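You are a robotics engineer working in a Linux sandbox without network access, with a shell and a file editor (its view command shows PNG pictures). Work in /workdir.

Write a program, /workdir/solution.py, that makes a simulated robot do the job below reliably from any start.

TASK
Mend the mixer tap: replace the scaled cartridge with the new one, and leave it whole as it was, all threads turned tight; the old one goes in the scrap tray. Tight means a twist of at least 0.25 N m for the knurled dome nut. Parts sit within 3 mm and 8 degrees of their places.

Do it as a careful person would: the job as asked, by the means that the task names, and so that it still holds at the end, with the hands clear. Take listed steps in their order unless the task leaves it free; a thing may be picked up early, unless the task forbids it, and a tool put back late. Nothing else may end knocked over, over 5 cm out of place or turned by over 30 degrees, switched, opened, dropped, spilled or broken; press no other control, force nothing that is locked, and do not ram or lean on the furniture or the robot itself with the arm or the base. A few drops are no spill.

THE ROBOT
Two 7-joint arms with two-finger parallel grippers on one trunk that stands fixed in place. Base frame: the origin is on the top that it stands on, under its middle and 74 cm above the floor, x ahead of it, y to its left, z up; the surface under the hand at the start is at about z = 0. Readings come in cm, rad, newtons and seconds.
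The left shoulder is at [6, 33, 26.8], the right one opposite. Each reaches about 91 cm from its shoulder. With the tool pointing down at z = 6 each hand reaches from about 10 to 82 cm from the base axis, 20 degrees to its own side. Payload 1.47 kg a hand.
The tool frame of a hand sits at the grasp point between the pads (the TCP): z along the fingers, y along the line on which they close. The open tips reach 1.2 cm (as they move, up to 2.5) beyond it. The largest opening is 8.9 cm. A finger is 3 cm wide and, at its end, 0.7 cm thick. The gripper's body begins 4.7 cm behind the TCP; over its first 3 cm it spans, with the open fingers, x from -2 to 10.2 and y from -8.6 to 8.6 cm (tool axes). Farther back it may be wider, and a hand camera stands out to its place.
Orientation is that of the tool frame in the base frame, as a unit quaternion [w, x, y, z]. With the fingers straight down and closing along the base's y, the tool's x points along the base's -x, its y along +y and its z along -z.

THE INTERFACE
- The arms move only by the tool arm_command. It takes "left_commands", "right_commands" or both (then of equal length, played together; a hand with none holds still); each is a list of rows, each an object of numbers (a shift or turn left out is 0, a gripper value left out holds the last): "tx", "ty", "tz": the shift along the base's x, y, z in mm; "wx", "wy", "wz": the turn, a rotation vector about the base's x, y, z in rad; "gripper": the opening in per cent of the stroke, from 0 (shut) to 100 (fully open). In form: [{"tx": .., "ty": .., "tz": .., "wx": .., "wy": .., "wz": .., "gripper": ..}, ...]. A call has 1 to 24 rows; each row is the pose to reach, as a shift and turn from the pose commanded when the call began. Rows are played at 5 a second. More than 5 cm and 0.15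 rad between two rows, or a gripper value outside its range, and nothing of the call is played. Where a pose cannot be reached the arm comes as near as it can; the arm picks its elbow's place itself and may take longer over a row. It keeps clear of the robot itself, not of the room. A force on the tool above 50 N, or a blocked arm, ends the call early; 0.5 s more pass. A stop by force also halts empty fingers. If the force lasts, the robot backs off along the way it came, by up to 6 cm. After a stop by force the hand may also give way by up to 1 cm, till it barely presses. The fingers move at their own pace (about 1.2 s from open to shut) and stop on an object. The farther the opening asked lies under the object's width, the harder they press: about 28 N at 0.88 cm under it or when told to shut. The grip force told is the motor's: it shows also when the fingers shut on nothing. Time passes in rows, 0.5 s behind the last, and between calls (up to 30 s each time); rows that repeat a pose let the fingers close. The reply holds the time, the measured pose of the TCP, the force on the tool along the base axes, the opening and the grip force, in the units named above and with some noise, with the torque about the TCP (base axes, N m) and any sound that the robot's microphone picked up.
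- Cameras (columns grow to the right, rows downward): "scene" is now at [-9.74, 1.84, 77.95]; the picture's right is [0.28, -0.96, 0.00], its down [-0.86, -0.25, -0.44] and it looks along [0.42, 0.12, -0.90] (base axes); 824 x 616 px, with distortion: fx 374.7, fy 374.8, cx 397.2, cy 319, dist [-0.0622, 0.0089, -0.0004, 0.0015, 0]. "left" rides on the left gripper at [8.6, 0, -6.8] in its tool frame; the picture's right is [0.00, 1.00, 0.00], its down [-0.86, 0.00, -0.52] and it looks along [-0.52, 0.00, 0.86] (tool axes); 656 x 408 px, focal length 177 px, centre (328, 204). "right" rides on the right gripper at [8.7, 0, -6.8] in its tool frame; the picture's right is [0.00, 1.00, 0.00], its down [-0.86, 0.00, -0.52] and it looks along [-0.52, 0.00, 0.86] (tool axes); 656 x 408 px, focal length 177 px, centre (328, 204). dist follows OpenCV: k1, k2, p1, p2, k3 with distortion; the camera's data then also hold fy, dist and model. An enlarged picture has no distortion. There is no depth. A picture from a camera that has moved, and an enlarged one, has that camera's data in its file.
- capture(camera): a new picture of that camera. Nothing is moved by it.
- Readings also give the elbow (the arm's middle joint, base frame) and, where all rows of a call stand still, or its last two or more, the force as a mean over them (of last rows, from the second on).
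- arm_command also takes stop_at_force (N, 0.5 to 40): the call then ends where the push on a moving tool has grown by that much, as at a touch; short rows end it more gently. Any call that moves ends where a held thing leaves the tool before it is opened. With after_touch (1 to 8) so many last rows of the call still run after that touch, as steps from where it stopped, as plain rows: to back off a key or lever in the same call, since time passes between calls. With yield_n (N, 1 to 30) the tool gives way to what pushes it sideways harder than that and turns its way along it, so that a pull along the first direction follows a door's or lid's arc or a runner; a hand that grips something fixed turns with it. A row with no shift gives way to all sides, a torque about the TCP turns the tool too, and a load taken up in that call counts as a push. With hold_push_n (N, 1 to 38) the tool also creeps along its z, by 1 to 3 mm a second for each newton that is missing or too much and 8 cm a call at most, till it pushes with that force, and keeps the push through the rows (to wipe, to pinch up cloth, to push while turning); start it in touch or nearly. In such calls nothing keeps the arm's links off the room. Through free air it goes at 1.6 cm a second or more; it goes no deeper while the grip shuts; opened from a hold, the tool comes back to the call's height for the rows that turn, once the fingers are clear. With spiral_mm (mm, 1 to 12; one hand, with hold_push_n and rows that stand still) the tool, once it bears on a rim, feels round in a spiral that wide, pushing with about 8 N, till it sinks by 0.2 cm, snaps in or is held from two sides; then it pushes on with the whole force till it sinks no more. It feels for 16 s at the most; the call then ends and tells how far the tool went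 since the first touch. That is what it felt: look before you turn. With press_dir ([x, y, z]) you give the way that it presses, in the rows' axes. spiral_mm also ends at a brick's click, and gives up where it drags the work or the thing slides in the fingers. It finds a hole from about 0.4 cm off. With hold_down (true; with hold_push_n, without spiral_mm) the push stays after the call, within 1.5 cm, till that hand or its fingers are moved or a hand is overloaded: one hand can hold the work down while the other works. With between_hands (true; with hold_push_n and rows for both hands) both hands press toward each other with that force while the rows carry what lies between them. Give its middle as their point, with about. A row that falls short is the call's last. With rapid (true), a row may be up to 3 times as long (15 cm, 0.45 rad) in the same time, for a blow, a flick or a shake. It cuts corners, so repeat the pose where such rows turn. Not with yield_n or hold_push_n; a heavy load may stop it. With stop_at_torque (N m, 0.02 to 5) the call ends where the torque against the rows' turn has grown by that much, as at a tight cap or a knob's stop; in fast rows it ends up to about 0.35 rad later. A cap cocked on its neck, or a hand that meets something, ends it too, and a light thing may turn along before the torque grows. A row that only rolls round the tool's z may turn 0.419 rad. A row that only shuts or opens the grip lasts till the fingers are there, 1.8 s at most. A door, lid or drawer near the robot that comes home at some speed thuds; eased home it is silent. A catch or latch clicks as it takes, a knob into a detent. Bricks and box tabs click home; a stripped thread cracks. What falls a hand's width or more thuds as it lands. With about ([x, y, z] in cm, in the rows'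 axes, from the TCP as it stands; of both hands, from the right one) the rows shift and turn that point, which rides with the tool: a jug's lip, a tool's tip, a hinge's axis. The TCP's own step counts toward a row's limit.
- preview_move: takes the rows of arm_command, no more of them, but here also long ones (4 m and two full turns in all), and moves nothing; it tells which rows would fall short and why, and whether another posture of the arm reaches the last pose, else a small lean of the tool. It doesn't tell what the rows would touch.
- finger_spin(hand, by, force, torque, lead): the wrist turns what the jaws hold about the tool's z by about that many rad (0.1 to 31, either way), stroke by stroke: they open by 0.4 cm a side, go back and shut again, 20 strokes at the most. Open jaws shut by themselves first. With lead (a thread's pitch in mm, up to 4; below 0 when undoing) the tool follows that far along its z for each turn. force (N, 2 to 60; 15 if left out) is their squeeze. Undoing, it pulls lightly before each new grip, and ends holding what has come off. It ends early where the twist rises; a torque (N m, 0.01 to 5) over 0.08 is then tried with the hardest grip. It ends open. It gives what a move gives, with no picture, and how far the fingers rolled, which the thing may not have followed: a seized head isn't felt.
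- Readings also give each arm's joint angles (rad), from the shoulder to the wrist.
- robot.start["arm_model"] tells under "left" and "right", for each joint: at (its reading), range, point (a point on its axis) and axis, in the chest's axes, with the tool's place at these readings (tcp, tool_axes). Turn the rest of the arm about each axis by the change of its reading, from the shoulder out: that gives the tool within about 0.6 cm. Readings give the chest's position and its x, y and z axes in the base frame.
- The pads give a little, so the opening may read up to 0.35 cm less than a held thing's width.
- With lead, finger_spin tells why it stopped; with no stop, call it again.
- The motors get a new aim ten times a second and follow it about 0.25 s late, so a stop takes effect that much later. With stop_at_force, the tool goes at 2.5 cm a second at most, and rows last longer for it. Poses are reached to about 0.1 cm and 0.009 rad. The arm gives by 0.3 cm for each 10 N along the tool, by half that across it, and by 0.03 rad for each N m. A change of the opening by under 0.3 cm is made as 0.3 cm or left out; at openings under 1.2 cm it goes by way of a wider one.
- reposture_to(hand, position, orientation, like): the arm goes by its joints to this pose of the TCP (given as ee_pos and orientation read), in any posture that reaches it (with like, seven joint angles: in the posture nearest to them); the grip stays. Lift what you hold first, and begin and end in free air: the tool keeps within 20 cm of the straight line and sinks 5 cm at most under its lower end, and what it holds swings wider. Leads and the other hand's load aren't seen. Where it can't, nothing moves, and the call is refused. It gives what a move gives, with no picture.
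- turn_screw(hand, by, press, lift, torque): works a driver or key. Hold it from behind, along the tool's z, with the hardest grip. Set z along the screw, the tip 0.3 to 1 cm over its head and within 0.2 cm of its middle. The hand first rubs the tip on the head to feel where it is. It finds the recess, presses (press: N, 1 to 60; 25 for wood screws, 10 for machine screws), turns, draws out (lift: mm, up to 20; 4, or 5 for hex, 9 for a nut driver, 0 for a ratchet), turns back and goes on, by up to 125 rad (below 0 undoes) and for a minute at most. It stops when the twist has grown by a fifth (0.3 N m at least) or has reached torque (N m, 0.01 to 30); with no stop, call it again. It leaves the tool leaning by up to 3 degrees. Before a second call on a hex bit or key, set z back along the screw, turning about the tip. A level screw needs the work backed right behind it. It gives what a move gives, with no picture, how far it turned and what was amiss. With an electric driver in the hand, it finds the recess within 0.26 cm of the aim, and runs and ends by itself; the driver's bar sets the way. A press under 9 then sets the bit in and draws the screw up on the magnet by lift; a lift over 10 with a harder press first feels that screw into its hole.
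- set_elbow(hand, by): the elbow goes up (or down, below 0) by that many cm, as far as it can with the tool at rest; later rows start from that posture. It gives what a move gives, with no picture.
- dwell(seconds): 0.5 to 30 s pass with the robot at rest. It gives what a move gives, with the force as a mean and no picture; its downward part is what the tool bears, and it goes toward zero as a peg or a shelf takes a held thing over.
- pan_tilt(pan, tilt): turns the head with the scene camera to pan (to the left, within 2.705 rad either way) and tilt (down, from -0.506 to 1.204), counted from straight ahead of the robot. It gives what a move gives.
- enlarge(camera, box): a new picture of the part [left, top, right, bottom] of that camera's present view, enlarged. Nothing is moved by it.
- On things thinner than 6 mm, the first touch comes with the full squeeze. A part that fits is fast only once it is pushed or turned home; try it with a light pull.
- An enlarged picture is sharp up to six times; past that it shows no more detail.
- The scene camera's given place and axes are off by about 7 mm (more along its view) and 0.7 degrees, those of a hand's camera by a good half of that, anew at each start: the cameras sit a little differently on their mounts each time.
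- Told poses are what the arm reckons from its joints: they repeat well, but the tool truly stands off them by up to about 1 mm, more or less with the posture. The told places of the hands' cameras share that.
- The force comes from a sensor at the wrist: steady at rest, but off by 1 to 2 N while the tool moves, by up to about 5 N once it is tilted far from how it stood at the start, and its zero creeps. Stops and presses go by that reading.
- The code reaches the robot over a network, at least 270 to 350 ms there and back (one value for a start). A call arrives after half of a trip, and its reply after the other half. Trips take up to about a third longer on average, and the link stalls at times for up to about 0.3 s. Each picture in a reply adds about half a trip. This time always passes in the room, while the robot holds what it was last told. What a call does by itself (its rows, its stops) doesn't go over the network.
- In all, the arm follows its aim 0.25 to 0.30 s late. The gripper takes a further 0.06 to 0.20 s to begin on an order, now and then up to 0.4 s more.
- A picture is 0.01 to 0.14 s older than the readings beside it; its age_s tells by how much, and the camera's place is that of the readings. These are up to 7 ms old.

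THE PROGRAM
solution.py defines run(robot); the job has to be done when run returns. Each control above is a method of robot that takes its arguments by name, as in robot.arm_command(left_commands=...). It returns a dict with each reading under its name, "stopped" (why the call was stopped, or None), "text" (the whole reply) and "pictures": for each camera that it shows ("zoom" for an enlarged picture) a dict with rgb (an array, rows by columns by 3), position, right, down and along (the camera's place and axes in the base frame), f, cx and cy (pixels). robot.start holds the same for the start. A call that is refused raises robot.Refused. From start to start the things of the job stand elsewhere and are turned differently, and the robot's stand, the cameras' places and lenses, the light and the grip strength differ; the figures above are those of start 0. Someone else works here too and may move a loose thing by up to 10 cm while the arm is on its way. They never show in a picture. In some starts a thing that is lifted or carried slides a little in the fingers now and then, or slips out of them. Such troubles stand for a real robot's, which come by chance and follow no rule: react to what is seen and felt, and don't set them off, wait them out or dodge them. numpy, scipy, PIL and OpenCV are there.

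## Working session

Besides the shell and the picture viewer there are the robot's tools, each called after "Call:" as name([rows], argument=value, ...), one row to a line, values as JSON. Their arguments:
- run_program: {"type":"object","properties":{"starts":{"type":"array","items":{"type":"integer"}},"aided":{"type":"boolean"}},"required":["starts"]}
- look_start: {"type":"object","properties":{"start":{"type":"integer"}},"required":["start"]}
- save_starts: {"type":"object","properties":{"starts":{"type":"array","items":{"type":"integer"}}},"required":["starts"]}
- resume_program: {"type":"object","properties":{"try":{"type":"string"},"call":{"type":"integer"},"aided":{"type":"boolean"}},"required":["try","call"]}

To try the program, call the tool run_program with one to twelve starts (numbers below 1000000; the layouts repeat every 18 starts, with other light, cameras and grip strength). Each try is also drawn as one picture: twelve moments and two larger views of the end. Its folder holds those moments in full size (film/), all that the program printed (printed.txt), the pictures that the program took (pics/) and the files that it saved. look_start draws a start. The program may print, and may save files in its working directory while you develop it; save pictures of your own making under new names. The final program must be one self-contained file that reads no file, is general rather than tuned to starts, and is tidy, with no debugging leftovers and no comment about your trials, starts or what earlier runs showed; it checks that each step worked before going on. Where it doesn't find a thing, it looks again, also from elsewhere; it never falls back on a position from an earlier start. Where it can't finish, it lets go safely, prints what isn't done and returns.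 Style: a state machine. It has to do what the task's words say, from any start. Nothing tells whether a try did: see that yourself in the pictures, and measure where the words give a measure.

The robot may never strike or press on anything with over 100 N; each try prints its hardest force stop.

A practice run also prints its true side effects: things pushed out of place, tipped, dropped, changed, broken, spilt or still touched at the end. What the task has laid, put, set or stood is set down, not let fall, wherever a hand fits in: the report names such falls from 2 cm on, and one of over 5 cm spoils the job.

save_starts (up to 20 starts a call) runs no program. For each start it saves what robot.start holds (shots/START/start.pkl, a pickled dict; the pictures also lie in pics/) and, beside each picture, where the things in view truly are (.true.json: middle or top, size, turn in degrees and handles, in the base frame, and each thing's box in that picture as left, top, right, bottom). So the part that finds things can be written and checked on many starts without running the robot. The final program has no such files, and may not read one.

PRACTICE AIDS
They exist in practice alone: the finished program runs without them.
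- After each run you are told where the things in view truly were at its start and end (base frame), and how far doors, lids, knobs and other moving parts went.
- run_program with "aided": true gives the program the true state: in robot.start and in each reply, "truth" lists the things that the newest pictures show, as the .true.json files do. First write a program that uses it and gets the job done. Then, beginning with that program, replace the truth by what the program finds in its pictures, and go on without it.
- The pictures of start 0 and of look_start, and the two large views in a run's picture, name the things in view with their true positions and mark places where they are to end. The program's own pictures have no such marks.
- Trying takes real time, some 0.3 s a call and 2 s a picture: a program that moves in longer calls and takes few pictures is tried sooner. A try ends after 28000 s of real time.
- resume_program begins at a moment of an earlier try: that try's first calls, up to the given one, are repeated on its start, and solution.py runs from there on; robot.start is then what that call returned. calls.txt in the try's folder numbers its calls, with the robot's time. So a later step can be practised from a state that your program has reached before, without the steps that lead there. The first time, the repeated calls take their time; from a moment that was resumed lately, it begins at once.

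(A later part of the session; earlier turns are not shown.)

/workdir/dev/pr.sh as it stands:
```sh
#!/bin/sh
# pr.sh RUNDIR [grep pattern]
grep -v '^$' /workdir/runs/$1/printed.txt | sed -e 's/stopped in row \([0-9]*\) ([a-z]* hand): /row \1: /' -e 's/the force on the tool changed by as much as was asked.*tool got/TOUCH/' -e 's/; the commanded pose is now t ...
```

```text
                                                                                                                                                                                                                                                                                                                                                                                                                                                                                                                                                                                                                                                                                                                                                                                                                                                                                                                                                                                                                                                                                                                                                                                                                                                                                                                                                                                                                                                                                                                                                                                                                                                                                                                                                                                                                                                                                                                                                                                                                                                                                                      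                                                                                                                                                                                                                                                                                                                                                                                                                                                                    .
SUMMARY  0.63 N m. | OK

start 333: the program ran to its end; ended at 627 s after 325 calls; force stops 0; side effects: none; picture: runs/041_start333/film.png
truly, at the start (base frame, cm): new cartridge middle [46.5, -27.2, 3.3], turned -11.0 degrees; knurled dome nut middle [33.9, -22.6, 10.9], turned 45.0 degrees; tap lever middle [36.4, -25.1, 14.1], turned 45.0 degrees; scrap top [47.3, -52.1, 0.4], turned -56.0 degrees; leaflet middle [50.9, 5.7, 13.3], turned -37.0 degrees; scrap tray middle [47.3, -52.1, 1.5], turned -56.0 degrees
truly, at the end (base frame, cm): new cartridge middle [34.0, -22.6, 11.0], turned -135.0 degrees; knurled dome nut middle [33.9, -22.6, 10.9], turned 31.0 degrees; tap lever middle [36.4, -25.0, 14.1], turned 46.0 degrees; scaled cartridge middle [47.5, -51.9, 3.7], turned 66.0 degrees; scrap top [47.3, -52.1, 0.4], turned -56.0 degrees; scrap tray middle [47.3, -52.1, 1.5], turned -56.0 degrees; leaflet middle [50.9, 5.7, 13.3], turned -37.0 degrees
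                                                                                                                                                                                                                                                                                                                                                                                                                                                                                                                                                                                                                                                                                                                                                                                                                                                                                                                                                                                                                                                                                                                                                                                                                                                                                                                                                                                                                                                                                                                                                                                                                                                                                                                                                                                                                                                                                                                                                                                                                                                                                                                                                                                                                                                                                                                                                                                                                                                                                                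                                                                          .
SUMMARY  0.43 N m. | OK

start 334: the program ran to its end; ended at 623 s after 345 calls; force stops 0; side effects: none; picture: runs/041_start334/film.png
truly, at the start (base frame, cm): new cartridge middle [11.0, 1.0, 3.3], turned -133.0 degrees; knurled dome nut middle [18.0, 10.0, 10.9], turned 0.0 degrees; tap lever middle [18.0, 6.5, 14.1], turned 0.0 degrees; scrap top [24.3, -12.0, 0.4], turned -140.0 degrees; leaflet middle [51.4, 10.8, 13.3], turned -100.0 degrees; scrap tray middle [24.3, -12.0, 1.5], turned -140.0 degrees
truly, at the end (base frame, cm): knurled dome nut middle [18.0, 10.0, 10.9], turned -71.0 degrees; tap lever middle [18.0, 6.5, 14.1], turned 0.0 degrees; scaled cartridge middle [24.7, -11.9, 3.7], turned -41.0 degrees; scrap top [24.3, -12.0, 0.4], turned -140.0 degrees; scrap tray middle [24.3, -12.0, 1.5], turned -140.0 degrees; leaflet middle [51.4, 10.8, 13.3], turned -100.0 degrees
                                                                                                                                                                                                                                                                                                                                                                                                                                                                                                                                                                                                                                                                                                                                                                                                                                                                                                                                                                                                                                                                                                                                                                                                                                                                                                                                                                                                                           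                                                                                                                                                                                                                                                                                                                                                                                                                                                                                                                                                                                                                                                                                                                                                                                                                                                                                                                                                                                                                                                                                                                                               .
SUMMARY  0.53 N m. | OK
```

```bash
cd /workdir; dev/pr.sh 041_start326 | grep -v -E 'stroke|TOUCH' | sed -n '/== remove_nut/,$p' | grep -v -E 'examine (tray|leaflet)' | cut -c1-165
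```

```text
[71 t112] == remove_nut cpu 17
[78 t125]  right took nut lean 0 roll -0.0 w 5.29 square True
[126 t221]   park nut stance 0
[128 t227]     right stopped: row 20: the held thing left the tool ['heard: thud'] p [29.0, 1.37, 19.74] F [0.0, -0.3, -0.2] w 3.25
Setback in undoing the dome nut: the dome nut slipped out of the fingers.
[129 t230] == take_stock cpu 19
[139 t237]   examine nut right merit 0.85 at [23.92  6.16  2.8 ] yaw -0 tilt 178 | err [0.11 0.04 0.21] 0deg truetilt 180
[139 t237]   seek nut merit 0.85
[145 t251]   examine nut right merit 0.78 at [23.81  6.2   2.72] yaw -0 tilt 177 | err [-0.02  0.08  0.11] 0deg truetilt 180
[150 t257]   examine lever right merit 0.93 at [35.68 17.95  0.01] yaw -30 tilt 0 | err [0.06 0.01 0.01] -0deg truetilt 0
[150 t257] == remove_nut cpu 25
[150 t257] == scrap_old cpu 25
[158 t277]  right took old lean 0 roll 0.2 w 1.01 square True
[170 t292]   load old seen True at [ 19.8  -14.51   7.39] yaw -37 tilt 0 | err [ 0.   -0.11 -0.02] 0deg truetilt 3
[173 t298]   lowered old to [ 19.76 -14.5    0.46] left -0.11
[176 t301]   examine old right merit 0.87 at [ 19.96 -14.21   0.42] yaw -37 tilt 0 | err [0.06 0.08 0.02] -1deg truetilt 0
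[176 t301] == fit_cartridge cpu 32
[181 t308]   examine new right merit 0.00 at [11.1  -0.89 -0.  ] yaw 22 tilt 0 | err [-7.8   2.91 -0.  ] 85deg truetilt 0 BAD
[186 t308]   examine new right merit 0.85 at [18.94 -3.68  0.01] yaw 117 tilt 0 | err [0.05 0.11 0.01] -0deg truetilt 0
[186 t308]   seek new merit 0.85
[191 t321]   examine new right merit 0.76 at [18.93 -3.69  0.02] yaw 117 tilt 0 | err [0.04 0.1  0.02] -0deg truetilt 0
[196 t329]   examine new right merit 0.77 at [18.93 -3.7   0.04] yaw 116 tilt 0 | err [0.04 0.09 0.04] -1deg truetilt 0
[199 t336]  right took new lean 0 roll 0.9 w 1.01 square True
[205 t345]   load new seen True at [18.05 15.02 12.2 ] yaw 0 tilt 0 | err [ 0.05  0.01 -0.01] 0deg truetilt 0
[208 t350]   lowered new to [18.07 15.    7.7 ] left 1.99
[225 t376]   pressed to [18.08 14.99 14.67]
[228 t379]   examine new right merit 0.71 at [18.08 15.02  7.71] yaw 1 tilt 0 | err [0.08 0.02 0.01] 1deg truetilt 0
[228 t379] == fit_nut cpu 38
[235 t395]  right took nut lean 39 roll -1.6 w 5.29 square False
[236 t396]   park nut stance 90
[246 t417]   load nut seen True at [28.56  1.97 10.35] yaw -149 tilt 89 | err [ 0.19 -0.21  0.33] -0deg truetilt 89 BAD
[249 t424]   lowered nut to [28.61  1.88  2.62] left 0.16
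[252 t427]   examine nut right merit 0.87 at [25.92  5.95  2.58] yaw 165 tilt 180 | err [ 0.02 -0.05  0.01] -0deg truetilt 180
[262 t450]  right took nut lean 37 roll -1.5 w 5.29 square False
[263 t451]   park nut stance 90
[272 t470]   load nut seen True at [28.5   2.13 10.28] yaw 24 tilt 92 | err [ 0.17 -0.12  1.09] -0deg truetilt 92 BAD
[275 t477]   lowered nut to [28.61  1.88  2.61] left 0.13
[278 t480]   examine nut right merit 0.75 at [25.89  5.95  2.6 ] yaw -30 tilt 180
[287 t502]  right took nut lean 37 roll -1.5 w 5.29 square False
[288 t504]   park nut stance 90
[298 t524]   load nut seen True at [28.64  1.89 10.14] yaw -152 tilt 90 | err [ 0.21 -0.16  1.13] 0deg truetilt 90 BAD
[301 t531]   lowered nut to [28.61  1.88  2.61] left 0.10
[304 t534]   examine nut right merit 0.18 at [27.74  4.03  2.63] yaw -151 tilt 90 | err [0.28 0.09 1.02] 0deg truetilt 90 BAD
[309 t534]   examine nut right merit 0.15 at [27.7   4.    2.62] yaw 28 tilt 90 | err [0.23 0.05 1.  ] 0deg truetilt 90 BAD
[310 t534]   examine nut right merit 0.23 at [27.48  3.89  2.62] yaw 32 tilt 90 | err [ 0.08 -0.02  1.  ] -0deg truetilt 90 BAD
[311 t534]   examine nut scene merit 0.03 at [-1.51 32.6   2.62] yaw -175 tilt 90 | err [-29.49  30.81   1.  ] 0deg truetilt 90 BAD
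[312 t534]   examine nut left merit 0.03 at [27.12  0.6   2.57] yaw 0 tilt 180 | err [-0.78 -2.4   1.01] -0deg truetilt 90 BAD
[312 t534]   seek nut merit 0.23
[322 t554]   examine nut scene merit 0.03 at [-1.58 32.28  2.62] yaw -180 tilt 90 | err [-29.49  30.55   1.  ] 0deg truetilt 90 BAD
[323 t554]   examine nut right merit 0.10 at [27.63  3.54  2.5 ] yaw 31 tilt 82 | err [ 0.21 -0.36  0.91] -0deg truetilt 90 BAD
[324 t554]   examine nut right merit 0.05 at [27.45  3.79  2.62] yaw 30 tilt 90 | err [ 0.01 -0.14  1.  ] -0deg truetilt 90 BAD
[325 t554]   examine nut right merit 0.25 at [ -3.31 -33.32   2.62] yaw -123 tilt 90 | err [-32.11 -35.8    1.  ] 0deg truetilt 90 BAD
[325 t554]   seek nut merit 0.25
[326 t554]    preview: right hand would fall short: row 11, 12, 13, 14, 15, 16, 17, 18, 19, 20, 21, 22, 23, 24 (row 11: the arm would meet the robot's body; short by
[327 t554]    preview: right hand would fall short: row 11, 12, 13, 14, 15, 16, 17, 18, 19, 20, 21, 22, 23, 24 (row 11: the arm would meet the robot's body; short by
[328 t554]    preview: right hand would fall short: row 11, 12, 13, 14, 15, 16, 17, 18, 19, 20, 21, 22, 23, 24 (row 11: the arm would meet the robot's body; short by
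[338 t588]   examine nut right merit 0.00 at [ -1.15 -32.95   2.57] yaw -120 tilt 180 | err [-29.05 -35.95   1.01] -0deg truetilt 90 BAD
[363 t637]   swarm nut n3 merit 0.31 at [ -0.46 -32.88   1.12] yaw 142 tilt 29 | err [-28.6  -35.53   0.86] -0deg truetilt 90 BAD
[364 t637]   examine nut right merit 0.02 at [ -0.15 -32.49   2.61] yaw 109 tilt 90 | err [-29.1  -35.77   0.99] -0deg truetilt 90 BAD
[364 t637]   look_round nut near [ -4.39 -32.62   2.62] merit 0.31 at [ -0.46 -32.88   1.12] yaw 142 tilt 29 | err [-28.6  -35.53   0.86] -0deg truetilt 90 BAD
[385 t682]   swarm nut n3 merit 0.62 at [28.65  1.94  2.72] yaw 28 tilt 91 | err [ 0.3  -0.12  1.08] -0deg truetilt 90 BAD
[386 t682]   examine nut right merit 0.06 at [28.63  1.89  2.62] yaw 28 tilt 90 | err [ 0.29 -0.17  1.  ] 0deg truetilt 90 BAD
[386 t682]   look_round nut near [29.  2.  2.] merit 0.62 at [28.65  1.94  2.72] yaw 28 tilt 91 | err [ 0.3  -0.12  1.08] -0deg truetilt 90 BAD
[393 t700]  right took nut lean 13 roll 1.1 w 5.29 square False
[394 t702]   park nut stance 21
[399 t712]     right stopped: row 3: the held thing left the tool ['heard: thud'] p [48.16, -25.98, 24.25] F [-0.2, -1.1, -0.8] w 2.21
Setback in setting the dome nut on: the dome nut slipped out of the fingers.
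[400 t715] == take_stock cpu 73
[409 t723]   examine nut scene merit 0.04 at [-1.58 32.28  2.62] yaw 179 tilt 90
[410 t723]   examine nut right merit 0.03 at [ -1.67 -33.19   2.57] yaw -120 tilt 180
[411 t723]   examine nut right merit 0.02 at [ -0.78 -33.41   2.54] yaw 120 tilt 180
[412 t723]   examine nut scene merit 0.02 at [ 8.61 64.43  2.56] yaw 75 tilt 180
[412 t723]   seek nut merit 0.04
[422 t742]   examine nut scene merit 0.02 at [-1.5  32.69  2.62] yaw -173 tilt 90 | err [-44.86  44.76  -0.3 ] 0deg truetilt 0 BAD
[423 t742]   examine nut scene merit 0.03 at [-1.48 32.55  2.62] yaw -175 tilt 90 | err [-44.78  44.62  -0.3 ] -0deg truetilt 0 BAD
[424 t742]   examine nut right merit 0.03 at [ 15.81 -19.73   3.03] yaw -42 tilt 90 | err [-26.54  -7.98   0.11] -0deg truetilt 0 BAD
[425 t742]   examine nut right merit 0.02 at [20.28 13.02  3.57] yaw -0 tilt 180 | err [-22.92  23.82   0.7 ] 0deg truetilt 0 BAD
[425 t742]   seek nut merit 0.03
[426 t742]    preview: right hand would fall short: row 15 (row 15: the arm would meet the robot's body; short by 0.6 cm and 0.0 rad; another posture of the arm reac
[427 t742]    preview: right hand would fall short: row 18, 19, 20, 21, 22, 23, 24 (row 18: the arm would meet the robot's body; short by 3.1 cm and 0.017 rad; anoth
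[428 t742]    preview: right hand would fall short: row 16, 17, 18, 19, 20 (row 16: the arm would meet the robot's body; short by 1.9 cm and 0.07 rad; another postur
[429 t742]    preview: right hand would fall short: row 16 (row 16: the arm would meet the robot's body; short by 2.4 cm and 0.035 rad; another posture of the arm re
[430 t742]    preview: right hand would fall short: row 18, 19, 20, 21, 22, 23, 24 (row 18: the arm would meet the robot's body; short by 1.5 cm and 0.0 rad; another
[431 t742]    preview: right hand would fall short: row 17, 18, 19, 20, 21, 22 (row 17: the arm would meet the robot's body; short by 3.8 cm and 0.122 rad; another p
[432 t742]    preview: right hand would fall short: row 15 (row 15: the arm would meet the robot's body; short by 2.4 cm and 0.035 rad; another posture of the arm re
[433 t742]    preview: right hand would fall short: row 17, 18, 19, 20, 21, 22, 23, 24 (row 17: the arm would meet the robot's body; short by 1.5 cm and 0.0 rad; ano
[434 t742]    preview: right hand would fall short: row 16, 17, 18, 19, 20 (row 16: the arm would meet the robot's body; short by 3.8 cm and 0.122 rad; another postu
[435 t742]    preview: right hand would fall short: row 15, 16 (row 15: the arm would meet the robot's body; short by 3.2 cm and 0.035 rad; another posture of the ar
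[436 t742]    preview: right hand would fall short: row 16, 17, 18, 19, 20, 21, 22, 23, 24 (row 16: the arm would meet the robot's body; short by 2.9 cm and 0.017 ra
[437 t742]    preview: right hand would fall short: row 16, 17, 18, 19, 20, 21, 22, 23, 24 (row 16: the arm would meet the robot's body; short by 4.9 cm and 0.157 ra
[454 t792]   swarm nut n3 merit 0.21 at [ -0.88 -32.42   3.32] yaw 47 tilt 160 | err [-44.25 -22.03   0.05] -0deg truetilt 0 BAD
[455 t792]   examine nut right merit 0.01 at [ -0.86 -31.43   0.01] yaw -90 tilt 0 | err [-44.05 -20.62  -0.29] -0deg truetilt 0 BAD
[455 t792]   look_round nut near [ -3.5 -33.    2. ] merit 0.21 at [ -0.88 -32.42   3.32] yaw 47 tilt 160 | err [-44.25 -22.03   0.05] -0deg truetilt 0 BAD
[467 t816]   examine nut scene merit 0.03 at [-1.49 32.54  2.62] yaw -176 tilt 90
[468 t816]   examine nut right merit 0.09 at [ 23.68 -13.98   3.01] yaw 152 tilt 90
[469 t816]   examine nut right merit 0.10 at [ 23.69 -13.98   3.01] yaw 152 tilt 90
[470 t816]   examine nut scene merit 0.02 at [ -1.34 -31.23   2.62] yaw 11 tilt 90
[470 t816]   seek nut merit 0.10
[491 t856]   swarm nut n3 merit 0.00 at [18.11 14.93  7.6 ] yaw -60 tilt 166
[492 t856]   examine nut right merit 0.23 at [18.07 15.    9.28] yaw 120 tilt 0
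[492 t856]   look_round nut near [21.07 11.    5.5 ] merit 0.00 at [18.11 14.93  7.6 ] yaw -60 tilt 166
[502 t876]   examine nut scene merit 0.02 at [-1.33 33.22 -0.  ] yaw -165 tilt 0 | err [-44.53  44.02  -0.3 ] 0deg truetilt 0 BAD
[503 t876]   examine nut scene merit 0.03 at [-1.48 32.55  2.62] yaw -175 tilt 90 | err [-44.8   44.63  -0.3 ] -0deg truetilt 0 BAD
[504 t876]   examine nut right merit 0.08 at [24.58 40.71  0.02] yaw 135 tilt 0 | err [-18.61  51.51  -0.28] -0deg truetilt 0 BAD
[505 t876]   examine nut scene merit 0.03 at [ -0.9  -31.18   2.62] yaw 16 tilt 90 | err [-43.74 -21.61  -0.3 ] 0deg truetilt 0 BAD
[505 t876]   seek nut merit 0.08
[505 t876]   swarm nut n3 merit 0.07 at [40.53 65.63  3.07] yaw -8 tilt 142 | err [-2.95 77.17 -0.49] -0deg truetilt 0 BAD
[506 t876]   examine nut right merit 0.00 at [38.32 64.26 -0.01] yaw 60 tilt 0 | err [-4.88 75.06 -0.31] -0deg truetilt 0 BAD
[506 t876]   look_round nut near [39.5 69.   2. ] merit 0.07 at [40.53 65.63  3.07] yaw -8 tilt 142 | err [-2.95 77.17 -0.49] -0deg truetilt 0 BAD
[525 t922]   swarm nut n3 merit 0.00 at [18.01 14.92  9.96] yaw -146 tilt 168 | err [-24.99  25.9    6.91] -0deg truetilt 0 BAD
[526 t922]   examine nut right merit 0.17 at [18.07 15.    9.39] yaw 60 tilt 0 | err [-25.13  25.8    9.09] -0deg truetilt 0 BAD
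[526 t922]   look_round nut near [18.07 15.    9.6 ] merit 0.00 at [18.01 14.92  9.96] yaw -146 tilt 168 | err [-24.99  25.9    6.91] -0deg truetilt 0 BAD
[536 t939]   examine nut right merit 0.03 at [21.18 11.9   1.01] yaw -0 tilt 0 | err [-22.01  22.7    0.71] 0deg truetilt 0 BAD
[537 t939]   examine nut scene merit 0.04 at [34.2  18.01  2.62] yaw 88 tilt 90 | err [-7.72 28.76 -0.3 ] 0deg truetilt 0 BAD
[538 t939]   examine nut scene merit 0.04 at [ -0.78 -31.1    2.62] yaw 16 tilt 90 | err [-43.63 -21.54  -0.3 ] 0deg truetilt 0 BAD
[539 t939]   examine nut scene merit 0.04 at [ 19.05 -14.29   3.01] yaw 15 tilt 90 | err [-24.49  -2.26   0.1 ] -0deg truetilt 0 BAD
[539 t939]   seek nut merit 0.04
[556 t976]   swarm nut n3 merit 0.00 at [ 7.34 29.4   2.53] yaw 12 tilt 97 | err [-35.4   39.01  -0.58] 0deg truetilt 0 BAD
[557 t976]   examine nut right merit 0.03 at [ 7.62 29.23  2.62] yaw 19 tilt 90 | err [-35.17  38.82  -0.3 ] -0deg truetilt 0 BAD
[557 t976]   look_round nut near [16.  31.5  2. ] merit 0.00 at [ 7.34 29.4   2.53] yaw 12 tilt 97 | err [-35.4   39.01  -0.58] 0deg truetilt 0 BAD
[566 t991]   examine nut right merit 0.05 at [ 23.53 -14.44   3.03] yaw 63 tilt 90
[567 t991]   examine nut right merit 0.04 at [ 23.56 -14.04   3.02] yaw 154 tilt 90
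[568 t991]   examine nut scene merit 0.05 at [ 19.05 -14.7    3.02] yaw -48 tilt 90
[569 t991]   examine nut scene merit 0.03 at [ -0.75 -31.07   2.62] yaw 17 tilt 90
[569 t991]   seek nut merit 0.05
[569 t991]   swarm nut n3 merit 0.14 at [15.65 45.44  4.14] yaw -101 tilt 121
[570 t991]   examine nut right merit 0.00 at [13.23 44.46  0.  ] yaw 135 tilt 0
[570 t991]   look_round nut near [ 9.  48.5  2. ] merit 0.14 at [15.65 45.44  4.14] yaw -101 tilt 121
[579 t1017]   examine nut scene merit 0.04 at [34.17 18.    2.62] yaw 88 tilt 90 | err [-7.75 28.75 -0.3 ] -0deg truetilt 0 BAD
[580 t1017]   examine nut scene merit 0.05 at [ -0.78 -31.11   2.62] yaw 16 tilt 90 | err [-43.64 -21.54  -0.3 ] 0deg truetilt 0 BAD
[581 t1017]   examine nut scene merit 0.03 at [ 18.64 -14.3    3.01] yaw 8 tilt 90 | err [-24.73  -2.23   0.1 ] -0deg truetilt 0 BAD
[582 t1017]   examine nut scene merit 0.09 at [20.37 17.32  3.62] yaw -153 tilt 90 | err [-23.42  29.25   0.7 ] -0deg truetilt 0 BAD
[582 t1017]   seek nut merit 0.09
[582 t1017]   swarm nut n3 merit 0.04 at [50.45 58.01  3.07] yaw 6 tilt 118 | err [ 7.36 69.94 -0.39] 0deg truetilt 0 BAD
[583 t1017]   examine nut right merit 0.00 at [49.72 57.32  0.02] yaw -30 tilt 0 | err [ 6.52 68.13 -0.29] -0deg truetilt 0 BAD
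[583 t1017]   look_round nut near [49.5 66.5  2. ] merit 0.04 at [50.45 58.01  3.07] yaw 6 tilt 118 | err [ 7.36 69.94 -0.39] 0deg truetilt 0 BAD
[595 t1045]   examine nut scene merit 0.04 at [-1.49 32.51  2.56] yaw -180 tilt 177 | err [-44.62  43.31  -0.36] -0deg truetilt 0 BAD
[596 t1045]   examine nut scene merit 0.04 at [-1.63 31.75  2.62] yaw 165 tilt 90 | err [-44.5   43.79  -0.3 ] 0deg truetilt 0 BAD
[597 t1045]   examine nut left merit 0.00 at [28.82 14.26  2.61] yaw 56 tilt 90 | err [-13.32  24.34  -0.31] -0deg truetilt 0 BAD
[598 t1045]   examine nut left merit 0.05 at [-0.59 56.06  2.62] yaw 158 tilt 90 | err [-43.31  68.05  -0.3 ] 0deg truetilt 0 BAD
[598 t1045]   seek nut merit 0.05
[599 t1045]    preview: right hand would fall short: row 17, 18, 19 (row 17: the arm would meet the robot's body; short by 1.6 cm and 0.07 rad; another posture of th
[600 t1045]    preview: right hand would fall short: row 17 (row 17: the arm would meet the robot's body; short by 1.2 cm and 0.052 rad; another posture of the arm r
[601 t1045]    preview: right hand would fall short: row 17, 18, 19 (row 17: the arm would meet the robot's body; short by 1.5 cm and 0.052 rad; another posture of t
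< truncated lines 146-203 >
...ould fall short: row 2, 3, 4, 5, 6 (row 2: the arm would meet the robot's body; short by 1.5 cm and 0.052 rad; another posture of
[677 t1115]    preview: right hand would fall short: row 3, 4, 5, 6, 7, 8, 9, 10, 11 (row 3: the arm would meet the robot's body; short by 1.0 cm and 0.052 rad; anot
[678 t1115]    preview: right hand would fall short: row 2, 3, 4, 5, 6, 7, 8, 9, 10 (row 2: the arm would meet the robot's body; short by 2.0 cm and 0.035 rad; anoth
[679 t1115]    preview: right hand would fall short: row 2, 3, 4 (row 2: the arm would meet the robot's body; short by 1.8 cm and 0.07 rad; another posture of the ar
[680 t1115]    preview: right hand would fall short: row 3, 4, 5, 6, 7, 8, 9, 10, 11 (row 3: the arm would meet the robot's body; short by 1.4 cm and 0.087 rad; anot
[681 t1115]    preview: right hand would fall short: row 2, 3, 4, 5, 6, 7, 8, 9, 10 (row 2: the arm would meet the robot's body; short by 2.0 cm and 0.035 rad; anoth
[682 t1115]    preview: right hand would fall short: row 2, 3, 4, 5 (row 2: the arm would meet the robot's body; short by 1.9 cm and 0.07 rad; another posture of the
[683 t1115]    preview: right hand would fall short: row 3, 4, 5, 6, 7, 8, 9, 10, 11 (row 3: the arm would meet the robot's body; short by 1.4 cm and 0.087 rad; anot
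[684 t1115]    preview: right hand would fall short: row 2, 3, 4, 5, 6, 7, 8, 9, 10, 11 (row 2: the arm would meet the robot's body; short by 1.9 cm and 0.017 rad; a
[685 t1115]    preview: right hand would fall short: row 2, 3, 4, 5 (row 2: the arm would meet the robot's body; short by 1.9 cm and 0.087 rad; another posture of th
[686 t1115]    preview: right hand would fall short: row 3, 4, 5, 6, 7, 8, 9, 10 (row 3: the arm would meet the robot's body; short by 1.4 cm and 0.087 rad; another 
[687 t1115]    preview: right hand would fall short: row 2, 3, 4, 5, 6, 7, 8, 9, 10, 11 (row 2: the arm would meet the robot's body; short by 2.0 cm and 0.052 rad; a
[688 t1115]    preview: right hand would fall short: row 2, 3, 4, 5 (row 2: the arm would meet the robot's body; short by 1.4 cm and 0.052 rad; another posture of th
[689 t1115]    preview: right hand would fall short: row 3, 4, 5, 6, 7, 8, 9, 10, 11, 12 (row 3: the arm would meet the robot's body; short by 2.0 cm and 0.175 rad; 
[690 t1115]    preview: right hand would fall short: row 2, 3, 4, 5, 6, 7, 8, 9, 10 (row 2: the arm would meet the robot's body; short by 1.9 cm and 0.017 rad; anoth
[691 t1115]    preview: right hand would fall short: row 2, 3, 4, 5 (row 2: the arm would meet the robot's body; short by 1.9 cm and 0.087 rad; another posture of th
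[692 t1115]    preview: right hand would fall short: row 3, 4, 5, 6, 7, 8, 9, 10 (row 3: the arm would meet the robot's body; short by 1.4 cm and 0.087 rad; another 
[693 t1115]    preview: right hand would fall short: row 2, 3, 4, 5, 6, 7, 8, 9, 10, 11, 12 (row 2: the arm would meet the robot's body; short by 2.0 cm and 0.052 ra
[694 t1115]    preview: right hand would fall short: row 2, 3, 4, 5, 6 (row 2: the arm would meet the robot's body; short by 1.5 cm and 0.052 rad; another posture of
[695 t1115]    preview: right hand would fall short: row 3, 4, 5, 6, 7, 8, 9, 10, 11, 12 (row 3: the arm would meet the robot's body; short by 1.0 cm and 0.052 rad; 
[696 t1115]    preview: right hand would fall short: row 2, 3, 4, 5, 6, 7, 8, 9, 10, 11, 12, 13 (row 2: the arm would meet the robot's body; short by 1.8 cm and 0.01
[697 t1115]    preview: right hand would fall short: row 2, 3, 4, 5, 6, 7, 8, 9 (row 2: the arm would meet the robot's body; short by 1.8 cm and 0.07 rad; another po
[698 t1115]    preview: right hand would fall short: row 3, 4, 5, 6, 7, 8, 9, 10, 11 (row 3: the arm would meet the robot's body; short by 1.1 cm and 0.07 rad; anoth
[699 t1115]    preview: right hand would fall short: row 2, 3, 4, 5, 6, 7, 8, 9, 10, 11 (row 2: the arm would meet the robot's body; short by 2.1 cm and 0.052 rad; a
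[700 t1115]    preview: right hand would fall short: row 2, 3, 4, 5 (row 2: the arm would meet the robot's body; short by 1.4 cm and 0.052 rad; another posture of th
[701 t1115]    preview: right hand would fall short: row 3, 4, 5, 6, 7, 8, 9, 10, 11, 12 (row 3: the arm would meet the robot's body; short by 2.0 cm and 0.175 rad; 
[702 t1115]    preview: right hand would fall short: row 2, 3, 4, 5, 6, 7, 8, 9, 10, 11, 12 (row 2: the arm would meet the robot's body; short by 1.8 cm and 0.017 ra
[703 t1115]    preview: right hand would fall short: row 2, 3, 4, 5, 6, 7, 8 (row 2: the arm would meet the robot's body; short by 1.8 cm and 0.07 rad; another postu
[704 t1115]    preview: right hand would fall short: row 3, 4, 5, 6, 7, 8, 9, 10 (row 3: the arm would meet the robot's body; short by 1.1 cm and 0.07 rad; another p
[705 t1115]    preview: right hand would fall short: row 2, 3, 4, 5, 6, 7, 8, 9, 10 (row 2: the arm would meet the robot's body; short by 2.1 cm and 0.035 rad; anoth
[706 t1115]    preview: right hand would fall short: row 2, 3, 4, 5 (row 2: the arm would meet the robot's body; short by 1.9 cm and 0.07 rad; another posture of the
[707 t1115]    preview: right hand would fall short: row 3, 4, 5, 6, 7, 8, 9, 10, 11 (row 3: the arm would meet the robot's body; short by 1.4 cm and 0.087 rad; anot
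[708 t1115]    preview: right hand would fall short: row 2, 3, 4, 5, 6, 7, 8, 9, 10 (row 2: the arm would meet the robot's body; short by 2.0 cm and 0.017 rad; anoth
[709 t1115]    preview: right hand would fall short: row 2, 3, 4, 5 (row 2: the arm would meet the robot's body; short by 2.0 cm and 0.087 rad; another posture of th
[710 t1115]    preview: right hand would fall short: row 3, 4, 5, 6, 7, 8, 9, 10 (row 3: the arm would meet the robot's body; short by 1.4 cm and 0.087 rad; another 
[711 t1115]    preview: right hand would fall short: row 2, 3 (row 2: the arm would meet the robot's body; short by 1.8 cm and 0.122 rad; another posture of the arm 
[712 t1115]    preview: right hand would fall short: row 2, 3, 4, 5, 6 (row 2: the arm would meet the robot's body; short by 2.7 cm and 0.105 rad; another posture of
[713 t1115]    preview: right hand would fall short: row 2, 3, 4 (row 2: the arm would meet the robot's body; short by 2.7 cm and 0.244 rad; another posture of the a
[724 t1154]   examine nut scene merit 0.02 at [-1.35 33.6   0.  ] yaw -165 tilt 0 | err [-44.55  44.4   -0.3 ] 0deg truetilt 0 BAD
[725 t1154]   examine nut scene merit 0.03 at [-1.36 33.6   0.  ] yaw -165 tilt 0 | err [-44.56  44.4   -0.3 ] 0deg truetilt 0 BAD
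[726 t1154]   examine nut scene merit 0.03 at [ -1.33 -31.26   2.62] yaw -0 tilt 90 | err [-44.53 -21.74  -0.3 ] -0deg truetilt 0 BAD
[727 t1154]   examine nut right merit 0.03 at [21.3   9.63  3.63] yaw -63 tilt 90 | err [-20.76  21.01   0.71] 0deg truetilt 0 BAD
[727 t1154]   seek nut merit 0.03
[727 t1154]   swarm nut n2 merit 0.17 at [16.15 48.69  4.92] yaw 27 tilt 116 | err [-27.54  60.53   1.49] 0deg truetilt 0 BAD
[728 t1154]   examine nut right merit 0.01 at [17.04 51.68 -0.  ] yaw 15 tilt 0 | err [-26.16  62.48  -0.31] 0deg truetilt 0 BAD
[728 t1154]   look_round nut near [11.5 54.5  2. ] merit 0.17 at [16.15 48.69  4.92] yaw 27 tilt 116 | err [-27.54  60.53   1.49] 0deg truetilt 0 BAD
[736 t1175]   examine nut right merit 0.02 at [21.16 11.87  1.01] yaw 60 tilt 0 | err [-22.04  22.67   0.71] -0deg truetilt 0 BAD
[737 t1175]   examine nut scene merit 0.03 at [ -0.77 -31.05   2.62] yaw 17 tilt 90 | err [-43.59 -21.47  -0.3 ] -0deg truetilt 0 BAD
[738 t1175]   examine nut scene merit 0.13 at [19.73 17.05  3.61] yaw -143 tilt 90 | err [-24.23  28.88   0.69] 0deg truetilt 0 BAD
[739 t1175]   examine nut scene merit 0.03 at [34.17 17.96  2.62] yaw 89 tilt 90 | err [-7.75 28.73 -0.3 ] 0deg truetilt 0 BAD
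[739 t1175]   seek nut merit 0.13
[739 t1175]   swarm nut n3 merit 0.10 at [12.99 47.12  3.03] yaw 3 tilt 118 | err [-30.67  58.95  -0.42] 0deg truetilt 0 BAD
[740 t1175]   examine nut right merit 0.00 at [13.61 47.1   2.55] yaw -15 tilt 180 | err [-29.59  57.9   -0.31] -0deg truetilt 0 BAD
[740 t1175]   look_round nut near [12.5 49.   2. ] merit 0.10 at [12.99 47.12  3.03] yaw 3 tilt 118 | err [-30.67  58.95  -0.42] 0deg truetilt 0 BAD
[748 t1198]   examine nut right merit 0.05 at [ 23.56 -14.07   3.02] yaw 154 tilt 90
[749 t1198]   examine nut right merit 0.05 at [ 23.55 -14.06   3.02] yaw 154 tilt 90
[750 t1198]   examine nut scene merit 0.04 at [ -0.75 -31.08   2.62] yaw 16 tilt 90
[751 t1198]   examine nut scene merit 0.02 at [ 18.52 -14.2    3.01] yaw 3 tilt 90
[751 t1198]   seek nut merit 0.05
[751 t1198]   swarm nut n3 merit 0.07 at [16.92 44.02  4.59] yaw -5 tilt 118
[752 t1198]   examine nut right merit 0.00 at [14.48 43.05  0.  ] yaw 75 tilt 0
[752 t1198]   look_round nut near [16.5 53.   2. ] merit 0.07 at [16.92 44.02  4.59] yaw -5 tilt 118
[772 t1245]   swarm nut n3 merit 0.00 at [17.96 15.08  9.92] yaw 29 tilt 165
[773 t1245]   examine nut right merit 0.27 at [18.07 15.    9.33] yaw 90 tilt 0
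[773 t1245]   look_round nut near [18.07 15.    9.6 ] merit 0.00 at [17.96 15.08  9.92] yaw 29 tilt 165
[783 t1266]   examine nut scene merit 0.02 at [ -0.68 -31.06   2.62] yaw 18 tilt 90 | err [-43.49 -21.48  -0.3 ] 0deg truetilt 0 BAD
[784 t1266]   examine nut right merit 0.04 at [ 19.07 -14.09   3.03] yaw 89 tilt 90 | err [-22.85  -3.33   0.11] -0deg truetilt 0 BAD
[785 t1266]   examine nut scene merit 0.09 at [19.86 17.14  3.61] yaw -144 tilt 90 | err [-24.09  28.98   0.69] -0deg truetilt 0 BAD
[786 t1266]   examine nut scene merit 0.02 at [34.04 18.03  2.61] yaw 84 tilt 90 | err [-7.89 28.7  -0.31] 0deg truetilt 0 BAD
[786 t1266]   seek nut merit 0.09
[786 t1266]   swarm nut n3 merit 0.10 at [ 8.74 46.77  3.51] yaw -99 tilt 116 | err [-34.93  58.62   0.08] -0deg truetilt 0 BAD
[787 t1266]   examine nut right merit 0.00 at [ 6.27 45.82  0.  ] yaw 135 tilt 0 | err [-36.93  56.62  -0.3 ] -0deg truetilt 0 BAD
[787 t1266]   look_round nut near [ 6.5 56.5  2. ] merit 0.10 at [ 8.74 46.77  3.51] yaw -99 tilt 116 | err [-34.93  58.62   0.08] -0deg truetilt 0 BAD
[795 t1288]   examine nut scene merit 0.04 at [-1.59 31.8   2.62] yaw 167 tilt 90 | err [-44.5   43.85  -0.3 ] -0deg truetilt 0 BAD
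[796 t1288]   examine nut scene merit 0.04 at [-1.6  31.75  2.62] yaw 166 tilt 90 | err [-44.49  43.8   -0.3 ] -0deg truetilt 0 BAD
[797 t1288]   examine nut right merit 0.08 at [ 19.26 -14.24   3.02] yaw 99 tilt 90 | err [-22.67  -3.24   0.1 ] -0deg truetilt 0 BAD
[798 t1288]   examine nut left merit 0.03 at [63.61 67.5   2.26] yaw -99 tilt 80 | err [21.65 78.09 -0.62] -0deg truetilt 0 BAD
[798 t1288]   seek nut merit 0.08
[799 t1288]    preview: right hand would fall short: row 17, 18, 19 (row 17: the arm would meet the robot's body; short by 2.1 cm and 0.087 rad; another posture of t
[800 t1288]    preview: right hand would fall short: row 17, 18, 19 (row 17: the arm would meet the robot's body; short by 2.2 cm and 0.087 rad; another posture of t
[801 t1288]    preview: right hand would fall short: row 17, 18, 19 (row 17: the arm would meet the robot's body; short by 2.0 cm and 0.087 rad; another posture of t
[821 t1337]   swarm nut n3 merit 0.00 at [-18.87 -30.35   3.76] yaw -92 tilt 97 | err [-60.8  -19.56   0.65] -0deg truetilt 0 BAD
[822 t1337]   examine nut right merit 0.04 at [-17.32 -30.85   2.62] yaw -86 tilt 90 | err [-59.24 -19.95  -0.29] -0deg truetilt 0 BAD
[822 t1337]   look_round nut near [-13. -32.   2.] merit 0.00 at [-18.87 -30.35   3.76] yaw -92 tilt 97 | err [-60.8  -19.56   0.65] -0deg truetilt 0 BAD
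[830 t1352]   examine nut scene merit 0.02 at [-2.05 31.84  2.62] yaw 175 tilt 90
[831 t1352]   examine nut right merit 0.01 at [ -0.95 -29.59   2.62] yaw -12 tilt 90
[832 t1352]   examine nut scene merit 0.02 at [55.2  72.12  2.64] yaw 28 tilt 90
[833 t1352]   examine nut left merit 0.06 at [ -1.04 -34.66   2.53] yaw 75 tilt 180
[833 t1352]   seek nut merit 0.06
[834 t1352]    preview: right hand would fall short: row 22, 23, 24 (row 22: the arm would meet the other arm; short by 5.4 cm and 0.122 rad; another posture of the 
[835 t1352]    preview: right hand would fall short: row 22, 23, 24 (row 22: the arm would meet the other arm; short by 5.1 cm and 0.14 rad; another posture of the a
[836 t1352]    preview: right hand would fall short: row 22, 23, 24 (row 22: the arm would meet the other arm; short by 5.1 cm and 0.122 rad; another posture of the 
[837 t1352]    preview: right hand would fall short: row 22, 23, 24 (row 22: the arm would meet the other arm; short by 1.3 cm and 0.035 rad; another posture of the 
[838 t1352]    preview: right hand would fall short: row 22, 23, 24 (row 22: the arm would meet the other arm; short by 2.7 cm and 0.07 rad; another posture of the a
[839 t1352]    preview: right hand would fall short: row 23, 24 (row 23: the arm would meet the other arm; short by 8.9 cm and 0.175 rad; another posture of the arm 
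[840 t1352]    preview: right hand would fall short: row 23, 24 (row 23: the arm would meet the other arm; short by 7.0 cm and 0.175 rad; another posture of the arm 
[841 t1352]    preview: right hand would fall short: row 23, 24 (row 23: the arm would meet the other arm; short by 5.8 cm and 0.157 rad; another posture of the arm 
[842 t1352]    preview: right hand would fall short: row 23, 24 (row 23: the arm would meet the other arm; short by 5.7 cm and 0.122 rad; another posture of the arm 
[842 t1352]   swarm nut n3 merit 0.15 at [-5.13 30.92  4.3 ] yaw 17 tilt 112
[843 t1352]   examine nut right merit 0.00 at [-7.6  30.01  0.  ] yaw 45 tilt 0
[843 t1352]   look_round nut near [-4.5 32.5  2. ] merit 0.15 at [-5.13 30.92  4.3 ] yaw 17 tilt 112
[852 t1419]   examine nut scene merit 0.02 at [-1.29 32.94  2.56] yaw -165 tilt 180
[853 t1419]   examine nut right merit 0.02 at [ -0.62 -29.65   2.62] yaw -8 tilt 90
[854 t1419]   examine nut left merit 0.02 at [14.09 15.71  0.99] yaw 165 tilt 0
[855 t1419]   examine nut scene merit 0.01 at [  7.93 -24.66   0.  ] yaw 30 tilt 0
[855 t1419]   seek nut merit 0.02
[855 t1419]   swarm nut n3 merit 0.50 at [43.56 67.54  1.25] yaw 22 tilt 14
[856 t1419]   examine nut right merit 0.00 at [41.55 65.86  0.  ] yaw 15 tilt 0
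[856 t1419]   look_round nut near [48.5 64.5  2. ] merit 0.50 at [43.56 67.54  1.25] yaw 22 tilt 14
[856 t1419] == fit_nut cpu 298
[884 t1483]   calibrated left 8 tap [17.96 15.02  0.  ] 0.1 None -30.0 [-0.15 -0.54 -0.03] [ 0.54 -0.   -0.07]
CRASH RuntimeError('dev time cap') (2352, 'after_call')
[892 t1501] END cpu 312
.                                                                                                                                                                    
SUMMARY S:undoing the dome nut: the dome nut slipped out of the fingers. | S:setting the dome nut on: the dome nut slipped out of the fingers. | S:setting the dome n
```

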